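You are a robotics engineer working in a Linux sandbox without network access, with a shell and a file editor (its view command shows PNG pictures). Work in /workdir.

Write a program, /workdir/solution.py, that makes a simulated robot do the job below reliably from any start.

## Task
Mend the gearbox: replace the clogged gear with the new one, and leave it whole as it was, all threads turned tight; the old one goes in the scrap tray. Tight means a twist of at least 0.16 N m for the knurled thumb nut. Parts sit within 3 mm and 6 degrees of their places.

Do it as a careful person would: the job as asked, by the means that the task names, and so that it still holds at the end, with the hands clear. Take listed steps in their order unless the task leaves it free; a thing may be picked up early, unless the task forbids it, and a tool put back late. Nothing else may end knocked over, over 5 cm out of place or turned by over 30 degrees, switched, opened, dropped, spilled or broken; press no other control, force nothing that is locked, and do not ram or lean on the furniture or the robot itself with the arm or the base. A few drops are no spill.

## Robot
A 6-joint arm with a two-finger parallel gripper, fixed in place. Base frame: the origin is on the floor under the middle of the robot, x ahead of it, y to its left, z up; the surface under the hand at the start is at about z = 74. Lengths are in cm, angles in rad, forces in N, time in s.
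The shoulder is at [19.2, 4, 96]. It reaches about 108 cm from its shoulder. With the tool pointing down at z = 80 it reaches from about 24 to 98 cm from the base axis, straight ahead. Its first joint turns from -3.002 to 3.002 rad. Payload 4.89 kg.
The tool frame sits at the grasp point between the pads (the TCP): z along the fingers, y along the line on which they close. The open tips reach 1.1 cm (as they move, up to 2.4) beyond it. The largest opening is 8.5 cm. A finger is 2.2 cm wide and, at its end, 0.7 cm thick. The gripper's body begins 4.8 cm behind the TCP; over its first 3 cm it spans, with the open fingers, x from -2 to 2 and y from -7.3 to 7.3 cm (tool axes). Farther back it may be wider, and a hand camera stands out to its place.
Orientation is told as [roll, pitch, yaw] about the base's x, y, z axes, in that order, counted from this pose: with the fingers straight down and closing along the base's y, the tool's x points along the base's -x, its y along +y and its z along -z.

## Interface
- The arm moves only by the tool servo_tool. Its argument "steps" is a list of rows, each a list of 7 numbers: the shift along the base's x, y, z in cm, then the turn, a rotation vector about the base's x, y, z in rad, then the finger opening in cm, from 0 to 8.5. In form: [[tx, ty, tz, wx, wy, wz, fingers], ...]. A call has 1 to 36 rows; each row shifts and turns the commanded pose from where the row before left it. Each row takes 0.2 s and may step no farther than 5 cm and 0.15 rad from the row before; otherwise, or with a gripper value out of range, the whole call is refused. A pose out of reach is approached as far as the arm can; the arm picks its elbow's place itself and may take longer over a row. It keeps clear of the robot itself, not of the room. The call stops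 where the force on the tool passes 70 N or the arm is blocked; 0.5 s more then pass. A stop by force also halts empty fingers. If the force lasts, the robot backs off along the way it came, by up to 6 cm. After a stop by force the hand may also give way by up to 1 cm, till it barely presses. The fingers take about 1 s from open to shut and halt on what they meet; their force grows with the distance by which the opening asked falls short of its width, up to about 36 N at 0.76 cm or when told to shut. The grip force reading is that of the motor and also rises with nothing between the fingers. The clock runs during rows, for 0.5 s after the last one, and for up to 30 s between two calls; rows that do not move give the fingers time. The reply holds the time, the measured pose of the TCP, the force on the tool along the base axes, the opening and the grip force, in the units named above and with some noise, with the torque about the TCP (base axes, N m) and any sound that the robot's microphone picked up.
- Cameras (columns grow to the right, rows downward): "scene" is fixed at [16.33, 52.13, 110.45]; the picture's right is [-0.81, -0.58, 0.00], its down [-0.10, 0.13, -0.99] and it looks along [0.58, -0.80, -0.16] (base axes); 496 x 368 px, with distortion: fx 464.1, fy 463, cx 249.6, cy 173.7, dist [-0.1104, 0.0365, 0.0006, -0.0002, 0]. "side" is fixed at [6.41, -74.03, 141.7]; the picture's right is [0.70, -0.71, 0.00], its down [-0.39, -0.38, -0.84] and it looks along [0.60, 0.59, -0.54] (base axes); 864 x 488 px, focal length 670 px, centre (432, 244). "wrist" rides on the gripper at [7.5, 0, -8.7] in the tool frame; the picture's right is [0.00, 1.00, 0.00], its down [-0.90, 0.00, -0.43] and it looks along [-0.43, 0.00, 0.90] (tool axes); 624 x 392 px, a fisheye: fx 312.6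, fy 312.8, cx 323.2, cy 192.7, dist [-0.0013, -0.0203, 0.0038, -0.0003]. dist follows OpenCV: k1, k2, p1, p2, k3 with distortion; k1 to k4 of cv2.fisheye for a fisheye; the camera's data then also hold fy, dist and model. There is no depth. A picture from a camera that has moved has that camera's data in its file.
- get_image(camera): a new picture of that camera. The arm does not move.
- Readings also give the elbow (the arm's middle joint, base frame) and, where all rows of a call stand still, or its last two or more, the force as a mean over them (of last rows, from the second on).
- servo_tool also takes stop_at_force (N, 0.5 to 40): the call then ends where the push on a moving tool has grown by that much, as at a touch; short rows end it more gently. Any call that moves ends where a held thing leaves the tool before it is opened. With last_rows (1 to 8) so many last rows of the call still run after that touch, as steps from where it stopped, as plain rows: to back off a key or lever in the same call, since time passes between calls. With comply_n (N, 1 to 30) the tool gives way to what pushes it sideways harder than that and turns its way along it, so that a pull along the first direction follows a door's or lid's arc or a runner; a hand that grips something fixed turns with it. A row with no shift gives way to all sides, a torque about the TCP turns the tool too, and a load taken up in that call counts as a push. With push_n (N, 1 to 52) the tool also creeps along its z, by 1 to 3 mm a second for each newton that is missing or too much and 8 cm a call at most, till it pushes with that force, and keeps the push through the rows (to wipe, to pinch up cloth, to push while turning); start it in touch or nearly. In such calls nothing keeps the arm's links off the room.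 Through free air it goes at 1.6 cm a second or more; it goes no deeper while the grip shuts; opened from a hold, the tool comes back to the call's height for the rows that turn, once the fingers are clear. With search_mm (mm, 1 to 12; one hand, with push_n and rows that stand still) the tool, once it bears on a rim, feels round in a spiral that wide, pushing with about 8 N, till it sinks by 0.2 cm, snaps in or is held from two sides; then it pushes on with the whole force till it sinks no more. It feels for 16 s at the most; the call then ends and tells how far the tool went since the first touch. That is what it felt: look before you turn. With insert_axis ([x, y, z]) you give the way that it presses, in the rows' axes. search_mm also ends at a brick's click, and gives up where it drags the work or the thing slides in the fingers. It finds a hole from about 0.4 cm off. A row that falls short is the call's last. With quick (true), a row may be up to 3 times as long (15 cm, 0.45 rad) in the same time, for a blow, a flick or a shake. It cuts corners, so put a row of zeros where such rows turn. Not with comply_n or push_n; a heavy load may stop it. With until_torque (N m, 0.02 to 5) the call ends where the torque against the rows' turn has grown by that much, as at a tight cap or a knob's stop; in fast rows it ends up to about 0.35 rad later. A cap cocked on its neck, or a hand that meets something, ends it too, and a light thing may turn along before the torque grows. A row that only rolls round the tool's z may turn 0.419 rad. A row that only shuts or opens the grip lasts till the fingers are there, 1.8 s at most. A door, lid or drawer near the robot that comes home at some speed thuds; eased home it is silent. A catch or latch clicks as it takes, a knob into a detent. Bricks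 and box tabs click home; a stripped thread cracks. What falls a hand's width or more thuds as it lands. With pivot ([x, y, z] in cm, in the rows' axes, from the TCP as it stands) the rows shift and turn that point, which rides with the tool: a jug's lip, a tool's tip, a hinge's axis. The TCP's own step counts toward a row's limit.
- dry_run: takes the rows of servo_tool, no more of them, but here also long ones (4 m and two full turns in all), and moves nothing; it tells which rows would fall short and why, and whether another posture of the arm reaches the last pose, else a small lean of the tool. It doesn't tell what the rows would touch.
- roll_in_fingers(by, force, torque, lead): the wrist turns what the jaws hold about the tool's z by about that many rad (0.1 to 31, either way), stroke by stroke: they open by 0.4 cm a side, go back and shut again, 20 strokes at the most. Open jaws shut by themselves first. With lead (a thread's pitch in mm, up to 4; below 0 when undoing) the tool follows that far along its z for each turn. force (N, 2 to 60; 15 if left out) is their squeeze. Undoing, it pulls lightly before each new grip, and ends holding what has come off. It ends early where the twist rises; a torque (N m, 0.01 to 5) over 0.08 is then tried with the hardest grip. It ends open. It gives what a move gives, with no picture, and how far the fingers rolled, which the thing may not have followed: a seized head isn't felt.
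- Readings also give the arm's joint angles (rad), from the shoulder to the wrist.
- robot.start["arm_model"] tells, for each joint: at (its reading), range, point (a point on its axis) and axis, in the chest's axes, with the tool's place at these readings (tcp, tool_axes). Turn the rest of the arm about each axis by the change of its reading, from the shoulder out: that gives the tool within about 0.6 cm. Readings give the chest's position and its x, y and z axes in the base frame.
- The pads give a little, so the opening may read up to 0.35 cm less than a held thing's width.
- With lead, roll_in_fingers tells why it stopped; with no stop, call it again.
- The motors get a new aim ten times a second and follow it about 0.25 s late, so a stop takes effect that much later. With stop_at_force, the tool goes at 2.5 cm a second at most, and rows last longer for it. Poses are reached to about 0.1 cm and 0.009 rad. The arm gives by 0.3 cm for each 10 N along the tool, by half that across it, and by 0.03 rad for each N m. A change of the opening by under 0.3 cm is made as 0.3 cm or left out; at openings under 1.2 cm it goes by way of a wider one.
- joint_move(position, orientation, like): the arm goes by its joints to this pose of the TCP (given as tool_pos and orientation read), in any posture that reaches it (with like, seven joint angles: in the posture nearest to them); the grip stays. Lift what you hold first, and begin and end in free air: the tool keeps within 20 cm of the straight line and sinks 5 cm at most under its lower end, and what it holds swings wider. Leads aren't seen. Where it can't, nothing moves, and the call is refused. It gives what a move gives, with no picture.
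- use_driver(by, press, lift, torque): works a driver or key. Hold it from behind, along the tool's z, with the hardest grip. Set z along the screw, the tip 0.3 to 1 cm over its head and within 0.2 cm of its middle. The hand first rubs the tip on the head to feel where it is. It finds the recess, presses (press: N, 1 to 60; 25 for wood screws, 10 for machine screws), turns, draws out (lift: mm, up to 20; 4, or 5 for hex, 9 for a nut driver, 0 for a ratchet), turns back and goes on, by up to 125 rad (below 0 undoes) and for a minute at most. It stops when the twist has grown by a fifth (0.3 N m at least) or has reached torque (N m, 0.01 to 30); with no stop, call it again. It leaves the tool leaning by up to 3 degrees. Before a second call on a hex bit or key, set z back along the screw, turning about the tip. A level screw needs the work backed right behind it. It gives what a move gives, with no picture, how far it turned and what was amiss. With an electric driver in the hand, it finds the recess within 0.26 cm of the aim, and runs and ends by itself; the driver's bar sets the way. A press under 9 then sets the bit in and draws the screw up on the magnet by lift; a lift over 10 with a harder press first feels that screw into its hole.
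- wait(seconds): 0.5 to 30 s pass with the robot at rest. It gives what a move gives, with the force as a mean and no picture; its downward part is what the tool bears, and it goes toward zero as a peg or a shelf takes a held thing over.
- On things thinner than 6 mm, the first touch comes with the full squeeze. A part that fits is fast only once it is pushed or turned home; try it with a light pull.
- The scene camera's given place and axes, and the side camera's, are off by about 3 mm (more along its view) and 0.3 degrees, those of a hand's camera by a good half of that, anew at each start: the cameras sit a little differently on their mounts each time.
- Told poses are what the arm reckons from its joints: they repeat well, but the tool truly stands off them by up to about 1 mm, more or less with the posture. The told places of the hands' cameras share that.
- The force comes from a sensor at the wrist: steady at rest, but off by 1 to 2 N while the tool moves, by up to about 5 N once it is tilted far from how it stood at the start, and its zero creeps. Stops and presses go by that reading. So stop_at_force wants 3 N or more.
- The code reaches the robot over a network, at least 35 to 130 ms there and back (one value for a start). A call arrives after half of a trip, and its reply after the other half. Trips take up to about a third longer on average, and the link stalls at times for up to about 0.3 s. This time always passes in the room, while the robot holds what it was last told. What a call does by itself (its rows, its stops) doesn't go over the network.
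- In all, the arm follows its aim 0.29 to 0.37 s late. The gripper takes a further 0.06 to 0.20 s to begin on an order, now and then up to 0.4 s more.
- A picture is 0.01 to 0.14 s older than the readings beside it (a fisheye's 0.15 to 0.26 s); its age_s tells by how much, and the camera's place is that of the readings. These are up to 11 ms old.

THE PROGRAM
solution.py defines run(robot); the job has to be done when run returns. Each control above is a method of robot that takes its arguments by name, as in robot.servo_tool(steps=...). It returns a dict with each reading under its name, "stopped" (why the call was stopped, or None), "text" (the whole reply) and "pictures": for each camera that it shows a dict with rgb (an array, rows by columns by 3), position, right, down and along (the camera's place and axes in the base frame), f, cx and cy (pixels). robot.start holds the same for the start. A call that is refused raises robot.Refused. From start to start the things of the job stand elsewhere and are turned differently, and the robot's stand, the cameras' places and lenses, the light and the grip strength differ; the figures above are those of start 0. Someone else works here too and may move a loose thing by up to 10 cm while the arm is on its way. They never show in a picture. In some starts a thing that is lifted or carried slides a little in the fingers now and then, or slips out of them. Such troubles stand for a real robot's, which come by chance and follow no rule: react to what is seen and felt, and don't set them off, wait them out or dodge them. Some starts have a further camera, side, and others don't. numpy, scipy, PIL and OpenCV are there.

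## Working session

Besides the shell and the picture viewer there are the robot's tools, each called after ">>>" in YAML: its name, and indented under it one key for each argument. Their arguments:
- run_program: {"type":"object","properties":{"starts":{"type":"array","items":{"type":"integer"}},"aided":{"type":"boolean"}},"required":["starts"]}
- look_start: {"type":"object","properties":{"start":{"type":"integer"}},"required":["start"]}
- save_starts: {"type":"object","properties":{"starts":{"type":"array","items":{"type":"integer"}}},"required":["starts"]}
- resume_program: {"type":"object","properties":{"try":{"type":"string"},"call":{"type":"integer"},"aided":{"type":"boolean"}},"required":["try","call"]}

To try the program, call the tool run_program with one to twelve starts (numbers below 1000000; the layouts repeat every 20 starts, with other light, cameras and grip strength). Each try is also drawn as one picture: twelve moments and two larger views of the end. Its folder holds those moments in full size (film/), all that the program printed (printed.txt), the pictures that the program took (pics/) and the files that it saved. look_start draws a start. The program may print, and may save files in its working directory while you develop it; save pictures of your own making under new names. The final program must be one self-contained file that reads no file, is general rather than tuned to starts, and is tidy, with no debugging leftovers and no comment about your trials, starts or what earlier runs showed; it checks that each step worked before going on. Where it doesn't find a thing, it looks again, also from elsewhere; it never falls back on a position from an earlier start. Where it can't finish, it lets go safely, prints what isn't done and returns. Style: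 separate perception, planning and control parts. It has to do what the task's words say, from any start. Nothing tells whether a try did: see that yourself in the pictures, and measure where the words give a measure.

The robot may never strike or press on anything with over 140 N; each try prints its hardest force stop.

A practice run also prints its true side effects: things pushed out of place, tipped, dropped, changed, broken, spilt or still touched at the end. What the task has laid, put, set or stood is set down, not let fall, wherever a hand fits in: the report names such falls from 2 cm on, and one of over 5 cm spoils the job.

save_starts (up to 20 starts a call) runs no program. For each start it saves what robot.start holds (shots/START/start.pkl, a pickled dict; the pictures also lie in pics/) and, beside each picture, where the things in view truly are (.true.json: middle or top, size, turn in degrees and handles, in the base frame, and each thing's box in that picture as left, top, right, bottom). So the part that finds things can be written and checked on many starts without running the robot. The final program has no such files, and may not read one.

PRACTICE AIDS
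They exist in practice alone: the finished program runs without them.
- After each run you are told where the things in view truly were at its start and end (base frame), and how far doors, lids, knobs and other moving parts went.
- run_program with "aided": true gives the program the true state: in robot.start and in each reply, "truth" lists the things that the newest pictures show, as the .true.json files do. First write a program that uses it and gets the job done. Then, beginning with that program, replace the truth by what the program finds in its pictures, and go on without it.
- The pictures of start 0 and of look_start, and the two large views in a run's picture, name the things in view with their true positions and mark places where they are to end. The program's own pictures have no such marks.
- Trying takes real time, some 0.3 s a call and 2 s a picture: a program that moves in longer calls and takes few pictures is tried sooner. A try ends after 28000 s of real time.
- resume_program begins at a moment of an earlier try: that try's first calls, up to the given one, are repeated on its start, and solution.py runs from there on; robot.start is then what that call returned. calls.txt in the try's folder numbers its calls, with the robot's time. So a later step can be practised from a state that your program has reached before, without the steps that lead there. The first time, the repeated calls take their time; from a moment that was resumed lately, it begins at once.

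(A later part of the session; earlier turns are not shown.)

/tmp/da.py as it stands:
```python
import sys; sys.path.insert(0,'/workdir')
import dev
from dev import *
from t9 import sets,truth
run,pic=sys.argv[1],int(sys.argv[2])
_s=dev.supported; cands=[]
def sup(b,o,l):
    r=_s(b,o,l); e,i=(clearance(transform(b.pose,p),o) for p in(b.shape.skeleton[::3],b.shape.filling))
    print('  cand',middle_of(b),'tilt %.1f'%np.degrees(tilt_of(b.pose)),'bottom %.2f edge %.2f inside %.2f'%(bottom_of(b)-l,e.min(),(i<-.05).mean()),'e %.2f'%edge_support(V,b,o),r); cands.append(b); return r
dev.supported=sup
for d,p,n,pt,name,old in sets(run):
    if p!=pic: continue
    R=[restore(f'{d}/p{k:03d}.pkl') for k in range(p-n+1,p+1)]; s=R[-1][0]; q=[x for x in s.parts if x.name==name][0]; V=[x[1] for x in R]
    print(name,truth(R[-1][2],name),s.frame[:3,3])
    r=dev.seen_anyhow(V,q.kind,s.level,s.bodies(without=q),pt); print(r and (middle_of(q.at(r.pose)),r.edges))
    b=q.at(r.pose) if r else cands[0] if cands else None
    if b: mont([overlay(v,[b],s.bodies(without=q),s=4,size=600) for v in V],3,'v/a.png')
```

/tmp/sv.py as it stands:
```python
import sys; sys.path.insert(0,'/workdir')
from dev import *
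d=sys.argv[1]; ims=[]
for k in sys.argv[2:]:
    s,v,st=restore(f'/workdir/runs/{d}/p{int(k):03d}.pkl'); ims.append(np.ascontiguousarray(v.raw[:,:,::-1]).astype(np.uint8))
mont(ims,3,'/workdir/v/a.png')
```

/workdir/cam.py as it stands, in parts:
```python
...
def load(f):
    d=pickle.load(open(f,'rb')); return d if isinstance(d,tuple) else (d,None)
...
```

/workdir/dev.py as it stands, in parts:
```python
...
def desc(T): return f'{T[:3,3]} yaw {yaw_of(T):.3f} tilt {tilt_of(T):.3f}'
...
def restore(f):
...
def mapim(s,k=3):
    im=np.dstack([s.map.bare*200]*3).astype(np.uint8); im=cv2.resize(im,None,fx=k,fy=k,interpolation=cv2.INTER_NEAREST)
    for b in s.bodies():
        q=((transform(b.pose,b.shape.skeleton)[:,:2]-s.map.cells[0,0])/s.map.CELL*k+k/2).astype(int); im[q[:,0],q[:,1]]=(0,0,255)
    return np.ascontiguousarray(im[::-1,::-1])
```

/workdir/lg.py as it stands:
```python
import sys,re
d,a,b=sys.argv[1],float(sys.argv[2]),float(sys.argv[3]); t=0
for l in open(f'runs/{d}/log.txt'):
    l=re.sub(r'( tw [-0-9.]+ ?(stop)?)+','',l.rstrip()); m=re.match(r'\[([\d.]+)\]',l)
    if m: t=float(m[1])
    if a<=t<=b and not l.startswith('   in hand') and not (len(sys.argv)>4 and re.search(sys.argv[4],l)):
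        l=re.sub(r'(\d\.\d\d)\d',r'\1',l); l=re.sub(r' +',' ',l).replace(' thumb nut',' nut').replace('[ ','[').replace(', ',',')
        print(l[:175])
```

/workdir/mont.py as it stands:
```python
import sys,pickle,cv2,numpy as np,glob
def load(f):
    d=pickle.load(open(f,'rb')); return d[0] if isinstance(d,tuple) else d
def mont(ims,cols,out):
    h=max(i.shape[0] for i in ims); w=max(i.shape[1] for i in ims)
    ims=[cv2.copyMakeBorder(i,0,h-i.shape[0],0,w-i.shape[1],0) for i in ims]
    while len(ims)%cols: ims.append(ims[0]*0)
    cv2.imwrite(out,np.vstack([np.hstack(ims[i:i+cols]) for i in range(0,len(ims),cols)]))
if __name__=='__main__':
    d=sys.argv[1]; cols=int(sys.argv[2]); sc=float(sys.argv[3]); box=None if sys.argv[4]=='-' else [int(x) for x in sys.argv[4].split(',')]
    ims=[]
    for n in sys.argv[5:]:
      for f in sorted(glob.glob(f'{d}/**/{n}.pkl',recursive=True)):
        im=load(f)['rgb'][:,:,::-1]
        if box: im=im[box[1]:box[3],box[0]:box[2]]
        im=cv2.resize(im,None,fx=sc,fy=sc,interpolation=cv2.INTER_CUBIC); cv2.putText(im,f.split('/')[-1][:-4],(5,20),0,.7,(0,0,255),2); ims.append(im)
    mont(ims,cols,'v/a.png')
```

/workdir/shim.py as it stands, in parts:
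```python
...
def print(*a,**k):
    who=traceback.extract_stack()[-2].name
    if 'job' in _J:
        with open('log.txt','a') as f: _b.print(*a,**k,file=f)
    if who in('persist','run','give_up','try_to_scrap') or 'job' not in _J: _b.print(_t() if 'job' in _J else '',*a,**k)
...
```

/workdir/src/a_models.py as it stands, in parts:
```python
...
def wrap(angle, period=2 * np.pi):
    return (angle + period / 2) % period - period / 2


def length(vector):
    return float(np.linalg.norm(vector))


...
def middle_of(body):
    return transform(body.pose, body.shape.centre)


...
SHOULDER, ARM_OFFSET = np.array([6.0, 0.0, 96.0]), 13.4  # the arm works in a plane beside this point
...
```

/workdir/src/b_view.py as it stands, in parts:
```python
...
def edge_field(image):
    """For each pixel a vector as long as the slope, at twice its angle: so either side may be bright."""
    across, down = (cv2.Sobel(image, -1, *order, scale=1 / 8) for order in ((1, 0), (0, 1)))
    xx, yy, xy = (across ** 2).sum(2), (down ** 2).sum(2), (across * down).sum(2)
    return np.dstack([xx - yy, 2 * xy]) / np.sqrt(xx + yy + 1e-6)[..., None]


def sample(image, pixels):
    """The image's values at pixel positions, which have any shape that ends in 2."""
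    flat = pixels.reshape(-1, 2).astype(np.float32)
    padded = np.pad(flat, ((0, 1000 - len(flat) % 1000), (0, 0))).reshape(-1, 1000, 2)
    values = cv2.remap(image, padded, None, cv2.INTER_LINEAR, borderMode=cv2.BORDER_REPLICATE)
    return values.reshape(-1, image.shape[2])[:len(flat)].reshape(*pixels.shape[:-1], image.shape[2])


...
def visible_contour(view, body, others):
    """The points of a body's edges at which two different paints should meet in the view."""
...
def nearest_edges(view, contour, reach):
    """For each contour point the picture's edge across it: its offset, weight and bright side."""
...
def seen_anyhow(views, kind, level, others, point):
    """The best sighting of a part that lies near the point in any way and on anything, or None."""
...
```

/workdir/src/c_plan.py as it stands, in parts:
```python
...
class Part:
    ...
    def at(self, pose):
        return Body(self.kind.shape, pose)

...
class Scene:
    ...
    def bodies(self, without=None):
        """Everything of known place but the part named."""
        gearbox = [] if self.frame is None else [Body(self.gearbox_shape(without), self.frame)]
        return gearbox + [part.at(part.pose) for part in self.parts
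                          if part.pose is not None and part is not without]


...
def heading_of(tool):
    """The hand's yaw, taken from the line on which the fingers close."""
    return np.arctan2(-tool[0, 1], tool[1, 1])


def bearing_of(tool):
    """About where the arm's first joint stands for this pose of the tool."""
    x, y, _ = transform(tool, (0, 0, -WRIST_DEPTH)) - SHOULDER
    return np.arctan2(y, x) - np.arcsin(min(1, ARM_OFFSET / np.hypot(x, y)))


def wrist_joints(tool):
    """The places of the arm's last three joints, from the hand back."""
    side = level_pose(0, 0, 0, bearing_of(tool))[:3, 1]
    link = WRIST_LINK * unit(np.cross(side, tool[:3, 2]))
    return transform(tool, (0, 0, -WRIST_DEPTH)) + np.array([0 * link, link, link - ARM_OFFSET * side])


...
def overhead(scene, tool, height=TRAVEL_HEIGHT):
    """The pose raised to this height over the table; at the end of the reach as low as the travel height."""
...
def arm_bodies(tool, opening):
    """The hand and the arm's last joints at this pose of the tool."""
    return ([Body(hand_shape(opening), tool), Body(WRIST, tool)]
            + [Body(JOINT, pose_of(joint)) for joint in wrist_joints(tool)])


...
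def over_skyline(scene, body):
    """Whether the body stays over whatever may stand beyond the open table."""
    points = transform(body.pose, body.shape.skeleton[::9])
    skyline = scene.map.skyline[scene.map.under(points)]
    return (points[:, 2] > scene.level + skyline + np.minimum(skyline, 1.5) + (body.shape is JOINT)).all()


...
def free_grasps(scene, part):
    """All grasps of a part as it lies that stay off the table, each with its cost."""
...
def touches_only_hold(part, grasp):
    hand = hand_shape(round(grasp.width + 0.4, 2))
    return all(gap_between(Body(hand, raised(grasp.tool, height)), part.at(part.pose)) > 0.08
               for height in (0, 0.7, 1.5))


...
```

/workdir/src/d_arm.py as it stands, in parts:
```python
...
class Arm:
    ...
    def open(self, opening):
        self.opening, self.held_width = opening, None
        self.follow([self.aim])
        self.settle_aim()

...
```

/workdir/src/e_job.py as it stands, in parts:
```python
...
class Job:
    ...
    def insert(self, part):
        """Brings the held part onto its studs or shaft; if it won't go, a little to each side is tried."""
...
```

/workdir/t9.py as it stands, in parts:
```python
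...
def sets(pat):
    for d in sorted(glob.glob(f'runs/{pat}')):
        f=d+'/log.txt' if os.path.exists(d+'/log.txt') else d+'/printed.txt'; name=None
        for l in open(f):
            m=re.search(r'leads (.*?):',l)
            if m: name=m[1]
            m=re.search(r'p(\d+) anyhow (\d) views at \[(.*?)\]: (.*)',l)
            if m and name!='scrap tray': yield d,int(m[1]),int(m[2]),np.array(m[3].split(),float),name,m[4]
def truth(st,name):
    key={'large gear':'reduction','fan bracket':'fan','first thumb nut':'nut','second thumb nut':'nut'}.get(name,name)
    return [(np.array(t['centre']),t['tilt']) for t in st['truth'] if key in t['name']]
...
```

>>> resume_program:
  try: "029_start59"
  call: 334
  aided: true

```text
start 59: the program ran to its end; ended at 856 s after 23 calls; force stops 0; side effects: none; picture: runs/033_start59/film.png
truly, at the start (base frame, cm): new gear middle [52.2, -17.1, 74.7], turned -123.0 degrees; filament guide middle [63.0, -10.7, 80.7], turned -90.0 degrees; large reduction gear middle [63.0, -10.0, 82.4], turned -90.0 degrees; gear cover middle [63.0, -10.0, 82.6], turned -90.0 degrees; bracket fan middle [63.0, -10.0, 84.4], turned -90.0 degrees; knurled thumb nut middle [58.8, -10.0, 85.2], turned -90.0 degrees; knurled thumb nut middle [67.2, -10.0, 85.2], turned -90.0 degrees; clogged gear middle [63.0, -10.0, 80.5], turned -90.0 degrees; scrap tray top [69.0, -40.0, 74.4], turned -90.0 degrees; scrap tray middle [69.0, -40.0, 75.5], turned -90.0 degrees
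truly, at the end (base frame, cm): new gear middle [52.2, -17.1, 74.7], turned -123.0 degrees; filament guide middle [63.0, -10.7, 80.7], turned -90.0 degrees; large reduction gear middle [63.0, -10.0, 82.4], turned -90.0 degrees; gear cover middle [29.1, 6.6, 75.1], turned -176.0 degrees; bracket fan middle [59.9, 8.4, 74.7], turned -72.0 degrees; knurled thumb nut middle [59.5, -24.6, 75.2], turned 123.0 degrees; knurled thumb nut middle [48.1, -8.1, 75.2], turned -74.0 degrees; clogged gear middle [63.0, -10.0, 80.5], turned -90.0 degrees; scrap tray top [69.0, -40.0, 74.4], turned -90.0 degrees
[856.2] Stopped: the fingers can't get at the gear cover. Not done: take off the gear cover.
```

```bash
cd /workdir && python3 lg.py 033_start59 0 900 'tw |pull' | cut -c1-150 | tail -16; python3 /tmp/sv.py 033_start59 3 4 5; cat > /tmp/dg.py <<'EOF'
import sys; sys.path.insert(0,'/workdir')
from dev import *
import collections
s,v,st=restore(sorted(glob.glob(f'runs/{sys.argv[1]}/p*.pkl'))[-1]); q=[x for x in s.parts if sys.argv[2] in x.name][0]
print(desc(q.pose)); C=collections.Counter(); o=s.bodies(without=q)
for c,g in free_grasps(s,q):
    t=g.tool; l,_,f=wrist_joints(t); l2,_,f2=wrist_joints(overhead(s,t))
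    C[('last',length(l[:2])>32,'first',21<length(f-SHOULDER),21<length(f2-SHOULDER),'roll',abs(wrap(bearing_of(t)-heading_of(t)))<2.8,'sky',all(over_skyline(s,b) for b in arm_bodies(t,g.opening)),'only',touches_only_hold(q,g))]+=1
for k,n in C.items(): print([x if isinstance(x,str) else int(x) for x in k],n)
im=np.hstack([mapim(s),cv2.resize(cv2.cvtColor((s.map.skyline*9).astype(np.uint8),cv2.COLOR_GRAY2BGR),None,fx=3,fy=3,interpolation=0)[::-1,::-1]])
cv2.imwrite('v/b.png',np.vstack([cv2.imread('v/a.png')[:,:1860],im]))
EOF
python3 /tmp/dg.py 033_start59 cover
```

```text
[800.2] == s01 take off the gear cover
 p1 leads gear cover: [] [([29.1,6.6,75.1],-176.0,180)]
 p2 leads gear cover: [] [([29.1,6.6,75.1],-176.0,180)]
 p3 leads gear cover: [[30.1,6.4,75.0]] [([29.1,6.6,75.1],-176.0,180)]
 p6 anyhow 3 views at [28.92 6.76 75.04 ]: [28.99 6.65 75.04] yaw 1.65 tilt 3.14 e 0.96 c 0.99 cpu 9
[832.8] located gear cover [28.99 6.65 75.04] yaw 1.64 tilt 3.14 [([29.1,6.6,75.1],-176.0,180)]
 p7 confirm: d [0.00 0.01 0. ] w [-0. -0. -0.00] e 0.96 c 0.99
[850.5] located gear cover [29.00 6.66 75.04] yaw 1.64 tilt 3.14 [([29.1,6.6,75.1],-176.0,180)]
Stopped: the fingers can't get at the gear cover. Not done: take off the gear cover.
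[28.996  6.656 76.102] yaw 1.647 tilt 3.141
['last', 1, 'first', 0, 1, 'roll', 1, 'sky', 0, 'only', 1] 79
['last', 0, 'first', 0, 1, 'roll', 1, 'sky', 0, 'only', 1] 152
['last', 1, 'first', 1, 1, 'roll', 1, 'sky', 0, 'only', 1] 29
['last', 0, 'first', 0, 1, 'roll', 1, 'sky', 0, 'only', 0] 14
['last', 0, 'first', 0, 0, 'roll', 1, 'sky', 0, 'only', 1] 16
['last', 1, 'first', 0, 1, 'roll', 1, 'sky', 0, 'only', 0] 2
```

View /workdir/v/b.png

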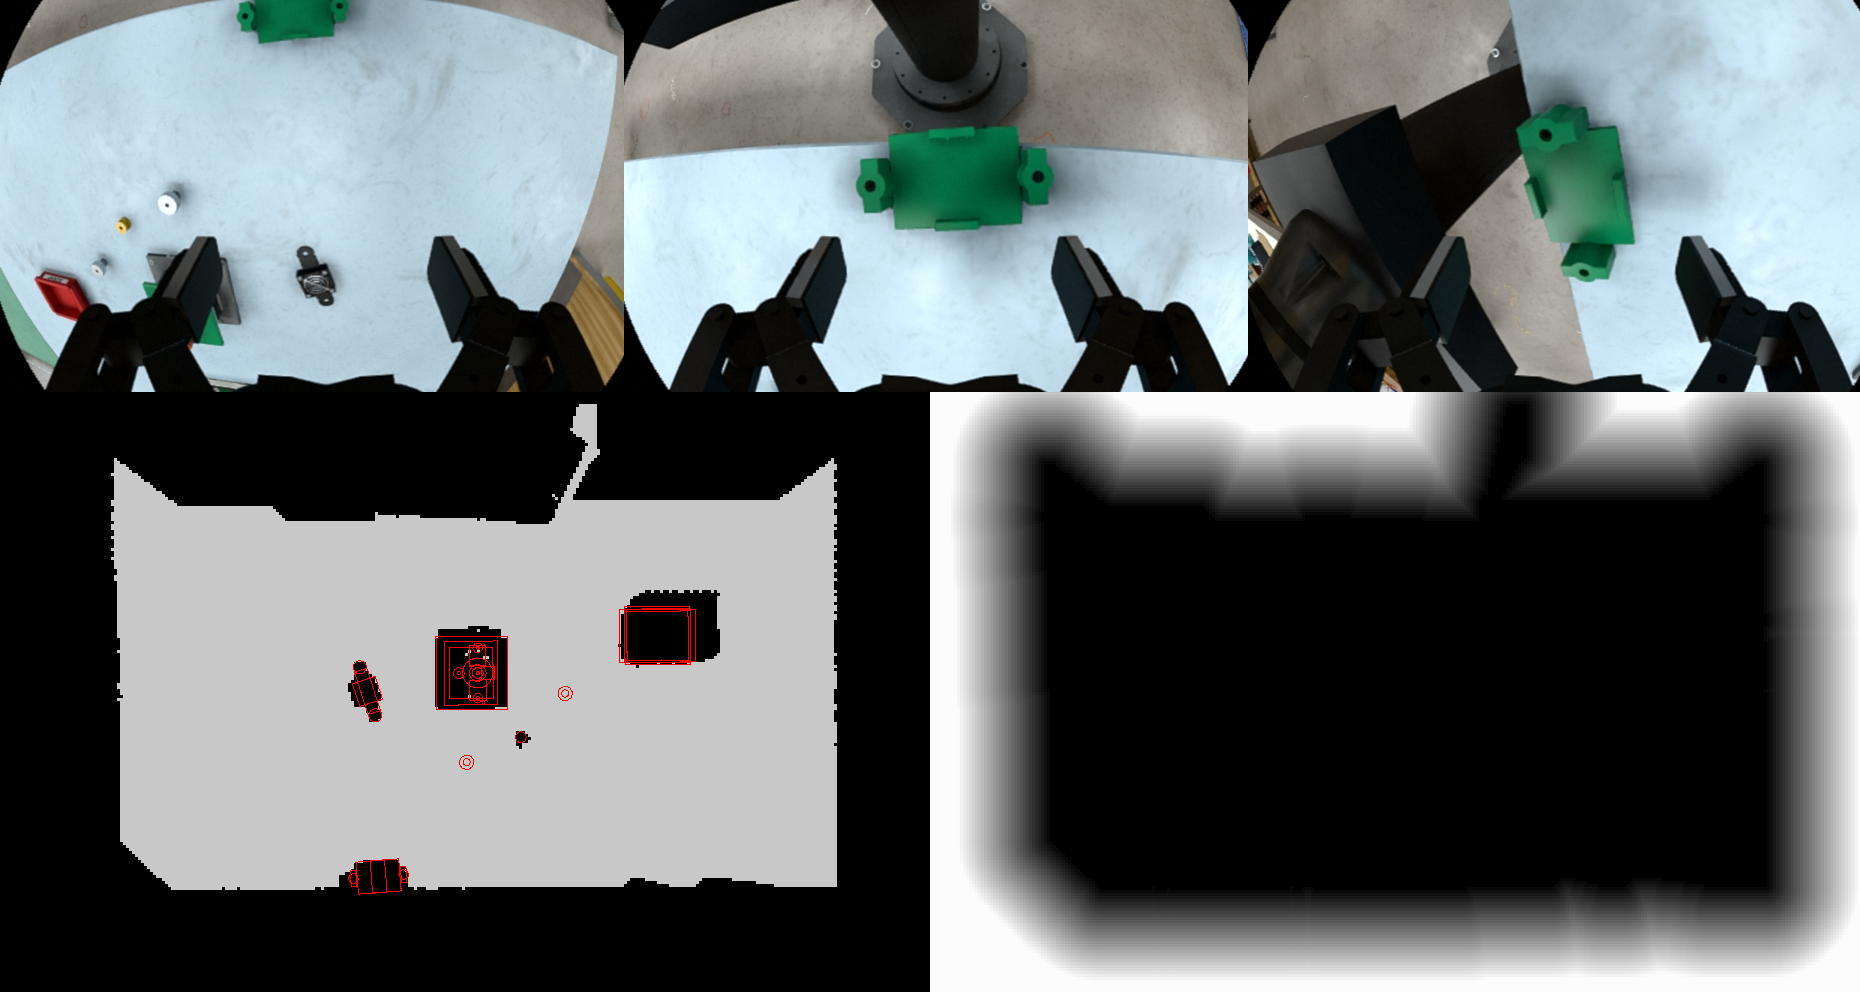

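```bash
cd /workdir && cat > /tmp/feat.py <<'EOF'
import sys; sys.path.insert(0,'/workdir')
from dev import *
from t9 import sets,truth
out=[]
for d,p,n,pt,name,old in sets(sys.argv[1]):
    R=[restore(f'{d}/p{k:03d}.pkl') for k in range(p-n+1,p+1)]; s=R[-1][0]; q=[x for x in s.parts if x.name==name][0]; V=[x[1] for x in R]; o=s.bodies(without=q)
    r=seen_anyhow(V,q.kind,s.level,o,pt)
    tr=sum([truth(x[2],name) for x in R],[]); ref=middle_of(q.at(r.pose)) if r else pt; tr=min(tr,key=lambda x:length(x[0]-ref)) if tr else None
    out.append((d,p,n,name,r and tuple(r),tr,pt))
    pickle.dump(out,open(sys.argv[2],'wb'))
EOF
(FIXTRAY=1 nohup python3 /tmp/feat.py '028*' /tmp/f28.pkl >/tmp/f28.out 2>&1 &); (nohup python3 /tmp/feat.py '029*' /tmp/f29.pkl > /tmp/f29.out 2>&1 &); FIXTRAY=1 python3 /tmp/da.py 028_start50 82
```

```text
first thumb nut [(array([ 58.1, -15.5,  75.2]), 0), (array([ 80.8, -77.6,  75.2]), 90)] [ 72.992 -14.9    73.97 ]
  cand [ 72.212 -14.282  84.879] tilt 65.9 bottom 9.86 edge -0.53 inside 0.51 e 0.73 False
  cand [ 72.056 -14.751  85.109] tilt 47.9 bottom 9.87 edge -0.50 inside 0.28 e 0.72 False
  cand [ 71.972 -14.524  85.449] tilt 45.7 bottom 10.19 edge -0.46 inside 0.11 e 0.71 False
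None
```

View /workdir/v/a.png

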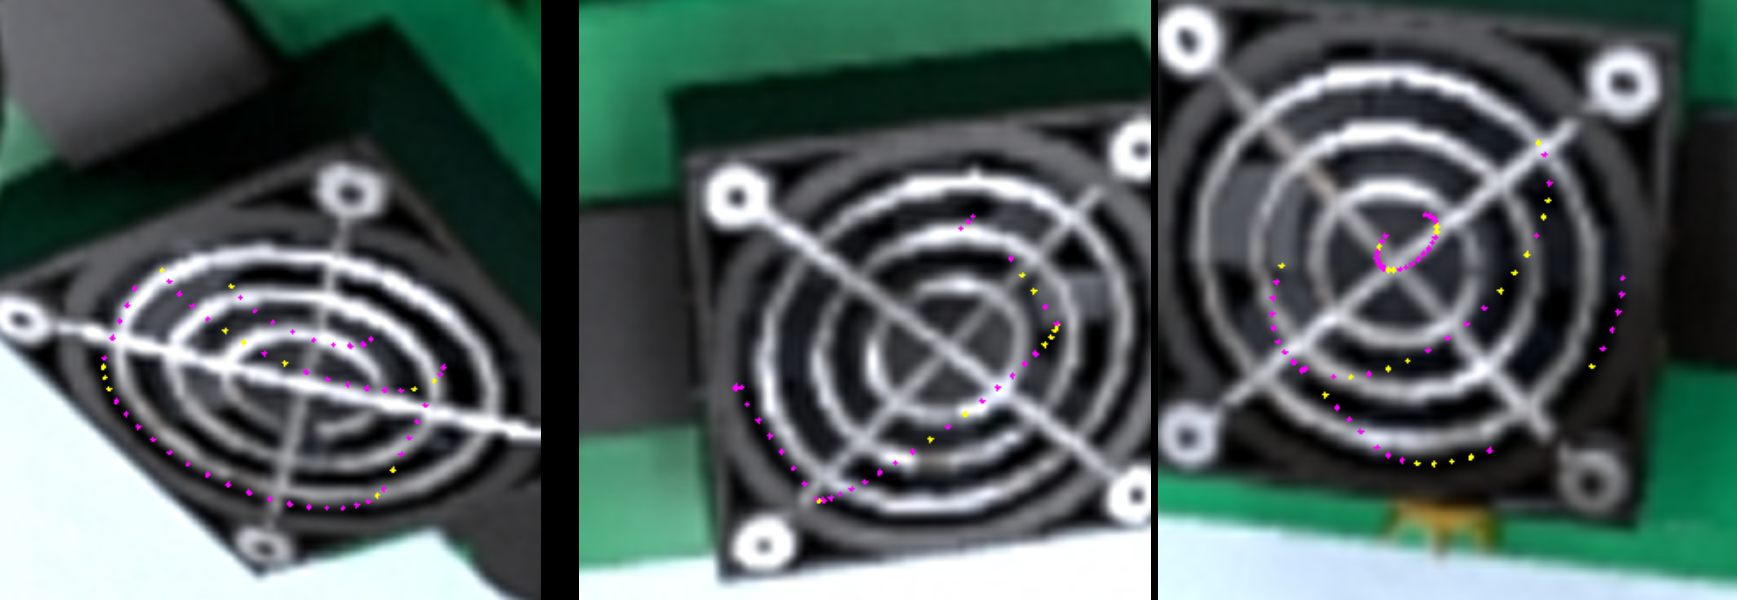

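```bash
cd /workdir && sleep 560; pgrep -f feat.py; python3 -c "
import pickle
print([len(pickle.load(open(f,'rb'))) for f in ('/tmp/f28.pkl','/tmp/f29.pkl')])"; grep -c anyhow runs/029*/log.txt | cut -d: -f2 | paste -sd+ | bc
```

```text
8699
8701
[71, 70]bash: bc: command not found
```

```bash
cd /workdir && for i in $(seq 56); do pgrep -f feat.py >/dev/null || break; sleep 10; done; python3 -c "
import pickle
print([len(pickle.load(open(f,'rb'))) for f in ('/tmp/f28.pkl','/tmp/f29.pkl')])"; cat /tmp/f2?.out
```

```text
[117, 126]
```

```bash
cd /workdir && cat > /tmp/feat2.py <<'EOF'
import sys; sys.path.insert(0,'/workdir')
from dev import *
os.environ['FIXTRAY']='1'
def chance(V,b,o):
    out=[]
    for v in V:
        c=visible_contour(v,b,o)
        if not len(c.points): continue
        out.append(np.mean([(lambda r:(np.abs(r[0])<1.3)&(r[1]>.15))(nearest_edges(v,c._replace(pixels=c.pixels+d*c.normals),2.5)) for d in(-9,-6,6,9)],0))
    return np.concatenate(out).mean()
def aligned(V,b,o):
    out=[]
    for v in V:
        c=visible_contour(v,b,o)
        if not len(c.points): continue
        of,w,_=nearest_edges(v,c,2.5); f=sample(edge_field(v.rgb),c.pixels+of[:,None]*c.normals); n=c.normals; n2=np.c_[n[:,0]**2-n[:,1]**2,2*n[:,0]*n[:,1]]
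        out.append((np.abs(of)<1.3)&(w>.15)&((f*n2).sum(1)>.75*np.linalg.norm(f,axis=1)))
    return np.concatenate(out).mean()
rows=[]
L=pickle.load(open('/tmp/f28.pkl','rb'))+pickle.load(open('/tmp/f29.pkl','rb'))
for d,p,n,name,r,tr,pt in L:
    if r is None:
        if tr is not None and length(tr[0]-pt)<4: print('MISS',d,p,name,tr)
        continue
    R=[restore(f'{d}/p{k:03d}.pkl') for k in range(p-n+1,p+1)]; s=R[-1][0]; q=[x for x in s.parts if x.name==name][0]; V=[x[1] for x in R]; o=s.bodies(without=q); b=q.at(r[0])
    err=length(middle_of(b)-tr[0]) if tr is not None else -1
    rows.append((r[1],chance(V,b,o),aligned(V,b,o),err,d[5:],p,name))
rows.sort(key=lambda r:r[0]-r[1])
for r in rows[:14]+[r for r in rows[14:] if r[3]>.5]: print('e %.2f chance %.2f aligned %.2f err %.2f'%r[:4],*r[4:])
print(len(rows),np.sort([r[2] for r in rows])[:12])
EOF
python3 /tmp/feat2.py
```

```text
e 0.65 chance 0.56 aligned 0.29 err 29.08 029_start60 51 first thumb nut
e 0.75 chance 0.33 aligned 0.55 err 0.08 029_start61 15 first thumb nut
e 0.68 chance 0.26 aligned 0.50 err 0.04 029_start65 128 first thumb nut
e 0.68 chance 0.26 aligned 0.52 err 0.07 028_start47 10 first thumb nut
e 0.71 chance 0.26 aligned 0.48 err 0.14 028_start48 59 first thumb nut
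e 0.72 chance 0.27 aligned 0.56 err 0.11 028_start55 9 second thumb nut
e 0.80 chance 0.34 aligned 0.57 err 0.12 029_start59 28 first thumb nut
e 0.69 chance 0.22 aligned 0.52 err 0.08 029_start65 111 first thumb nut
e 0.76 chance 0.28 aligned 0.56 err 0.09 028_start45 81 second thumb nut
e 0.77 chance 0.29 aligned 0.60 err 0.11 029_start59 14 second thumb nut
e 0.82 chance 0.34 aligned 0.60 err 0.09 029_start61 10 first thumb nut
e 0.72 chance 0.24 aligned 0.67 err 0.11 028_start44 52 fan bracket
e 0.73 chance 0.24 aligned 0.55 err 0.10 028_start54 69 first thumb nut
e 0.73 chance 0.23 aligned 0.66 err 0.09 028_start44 21 fan bracket
180 [0.292 0.484 0.497 0.518 0.521 0.546 0.547 0.551 0.556 0.557 0.563 0.567]
```

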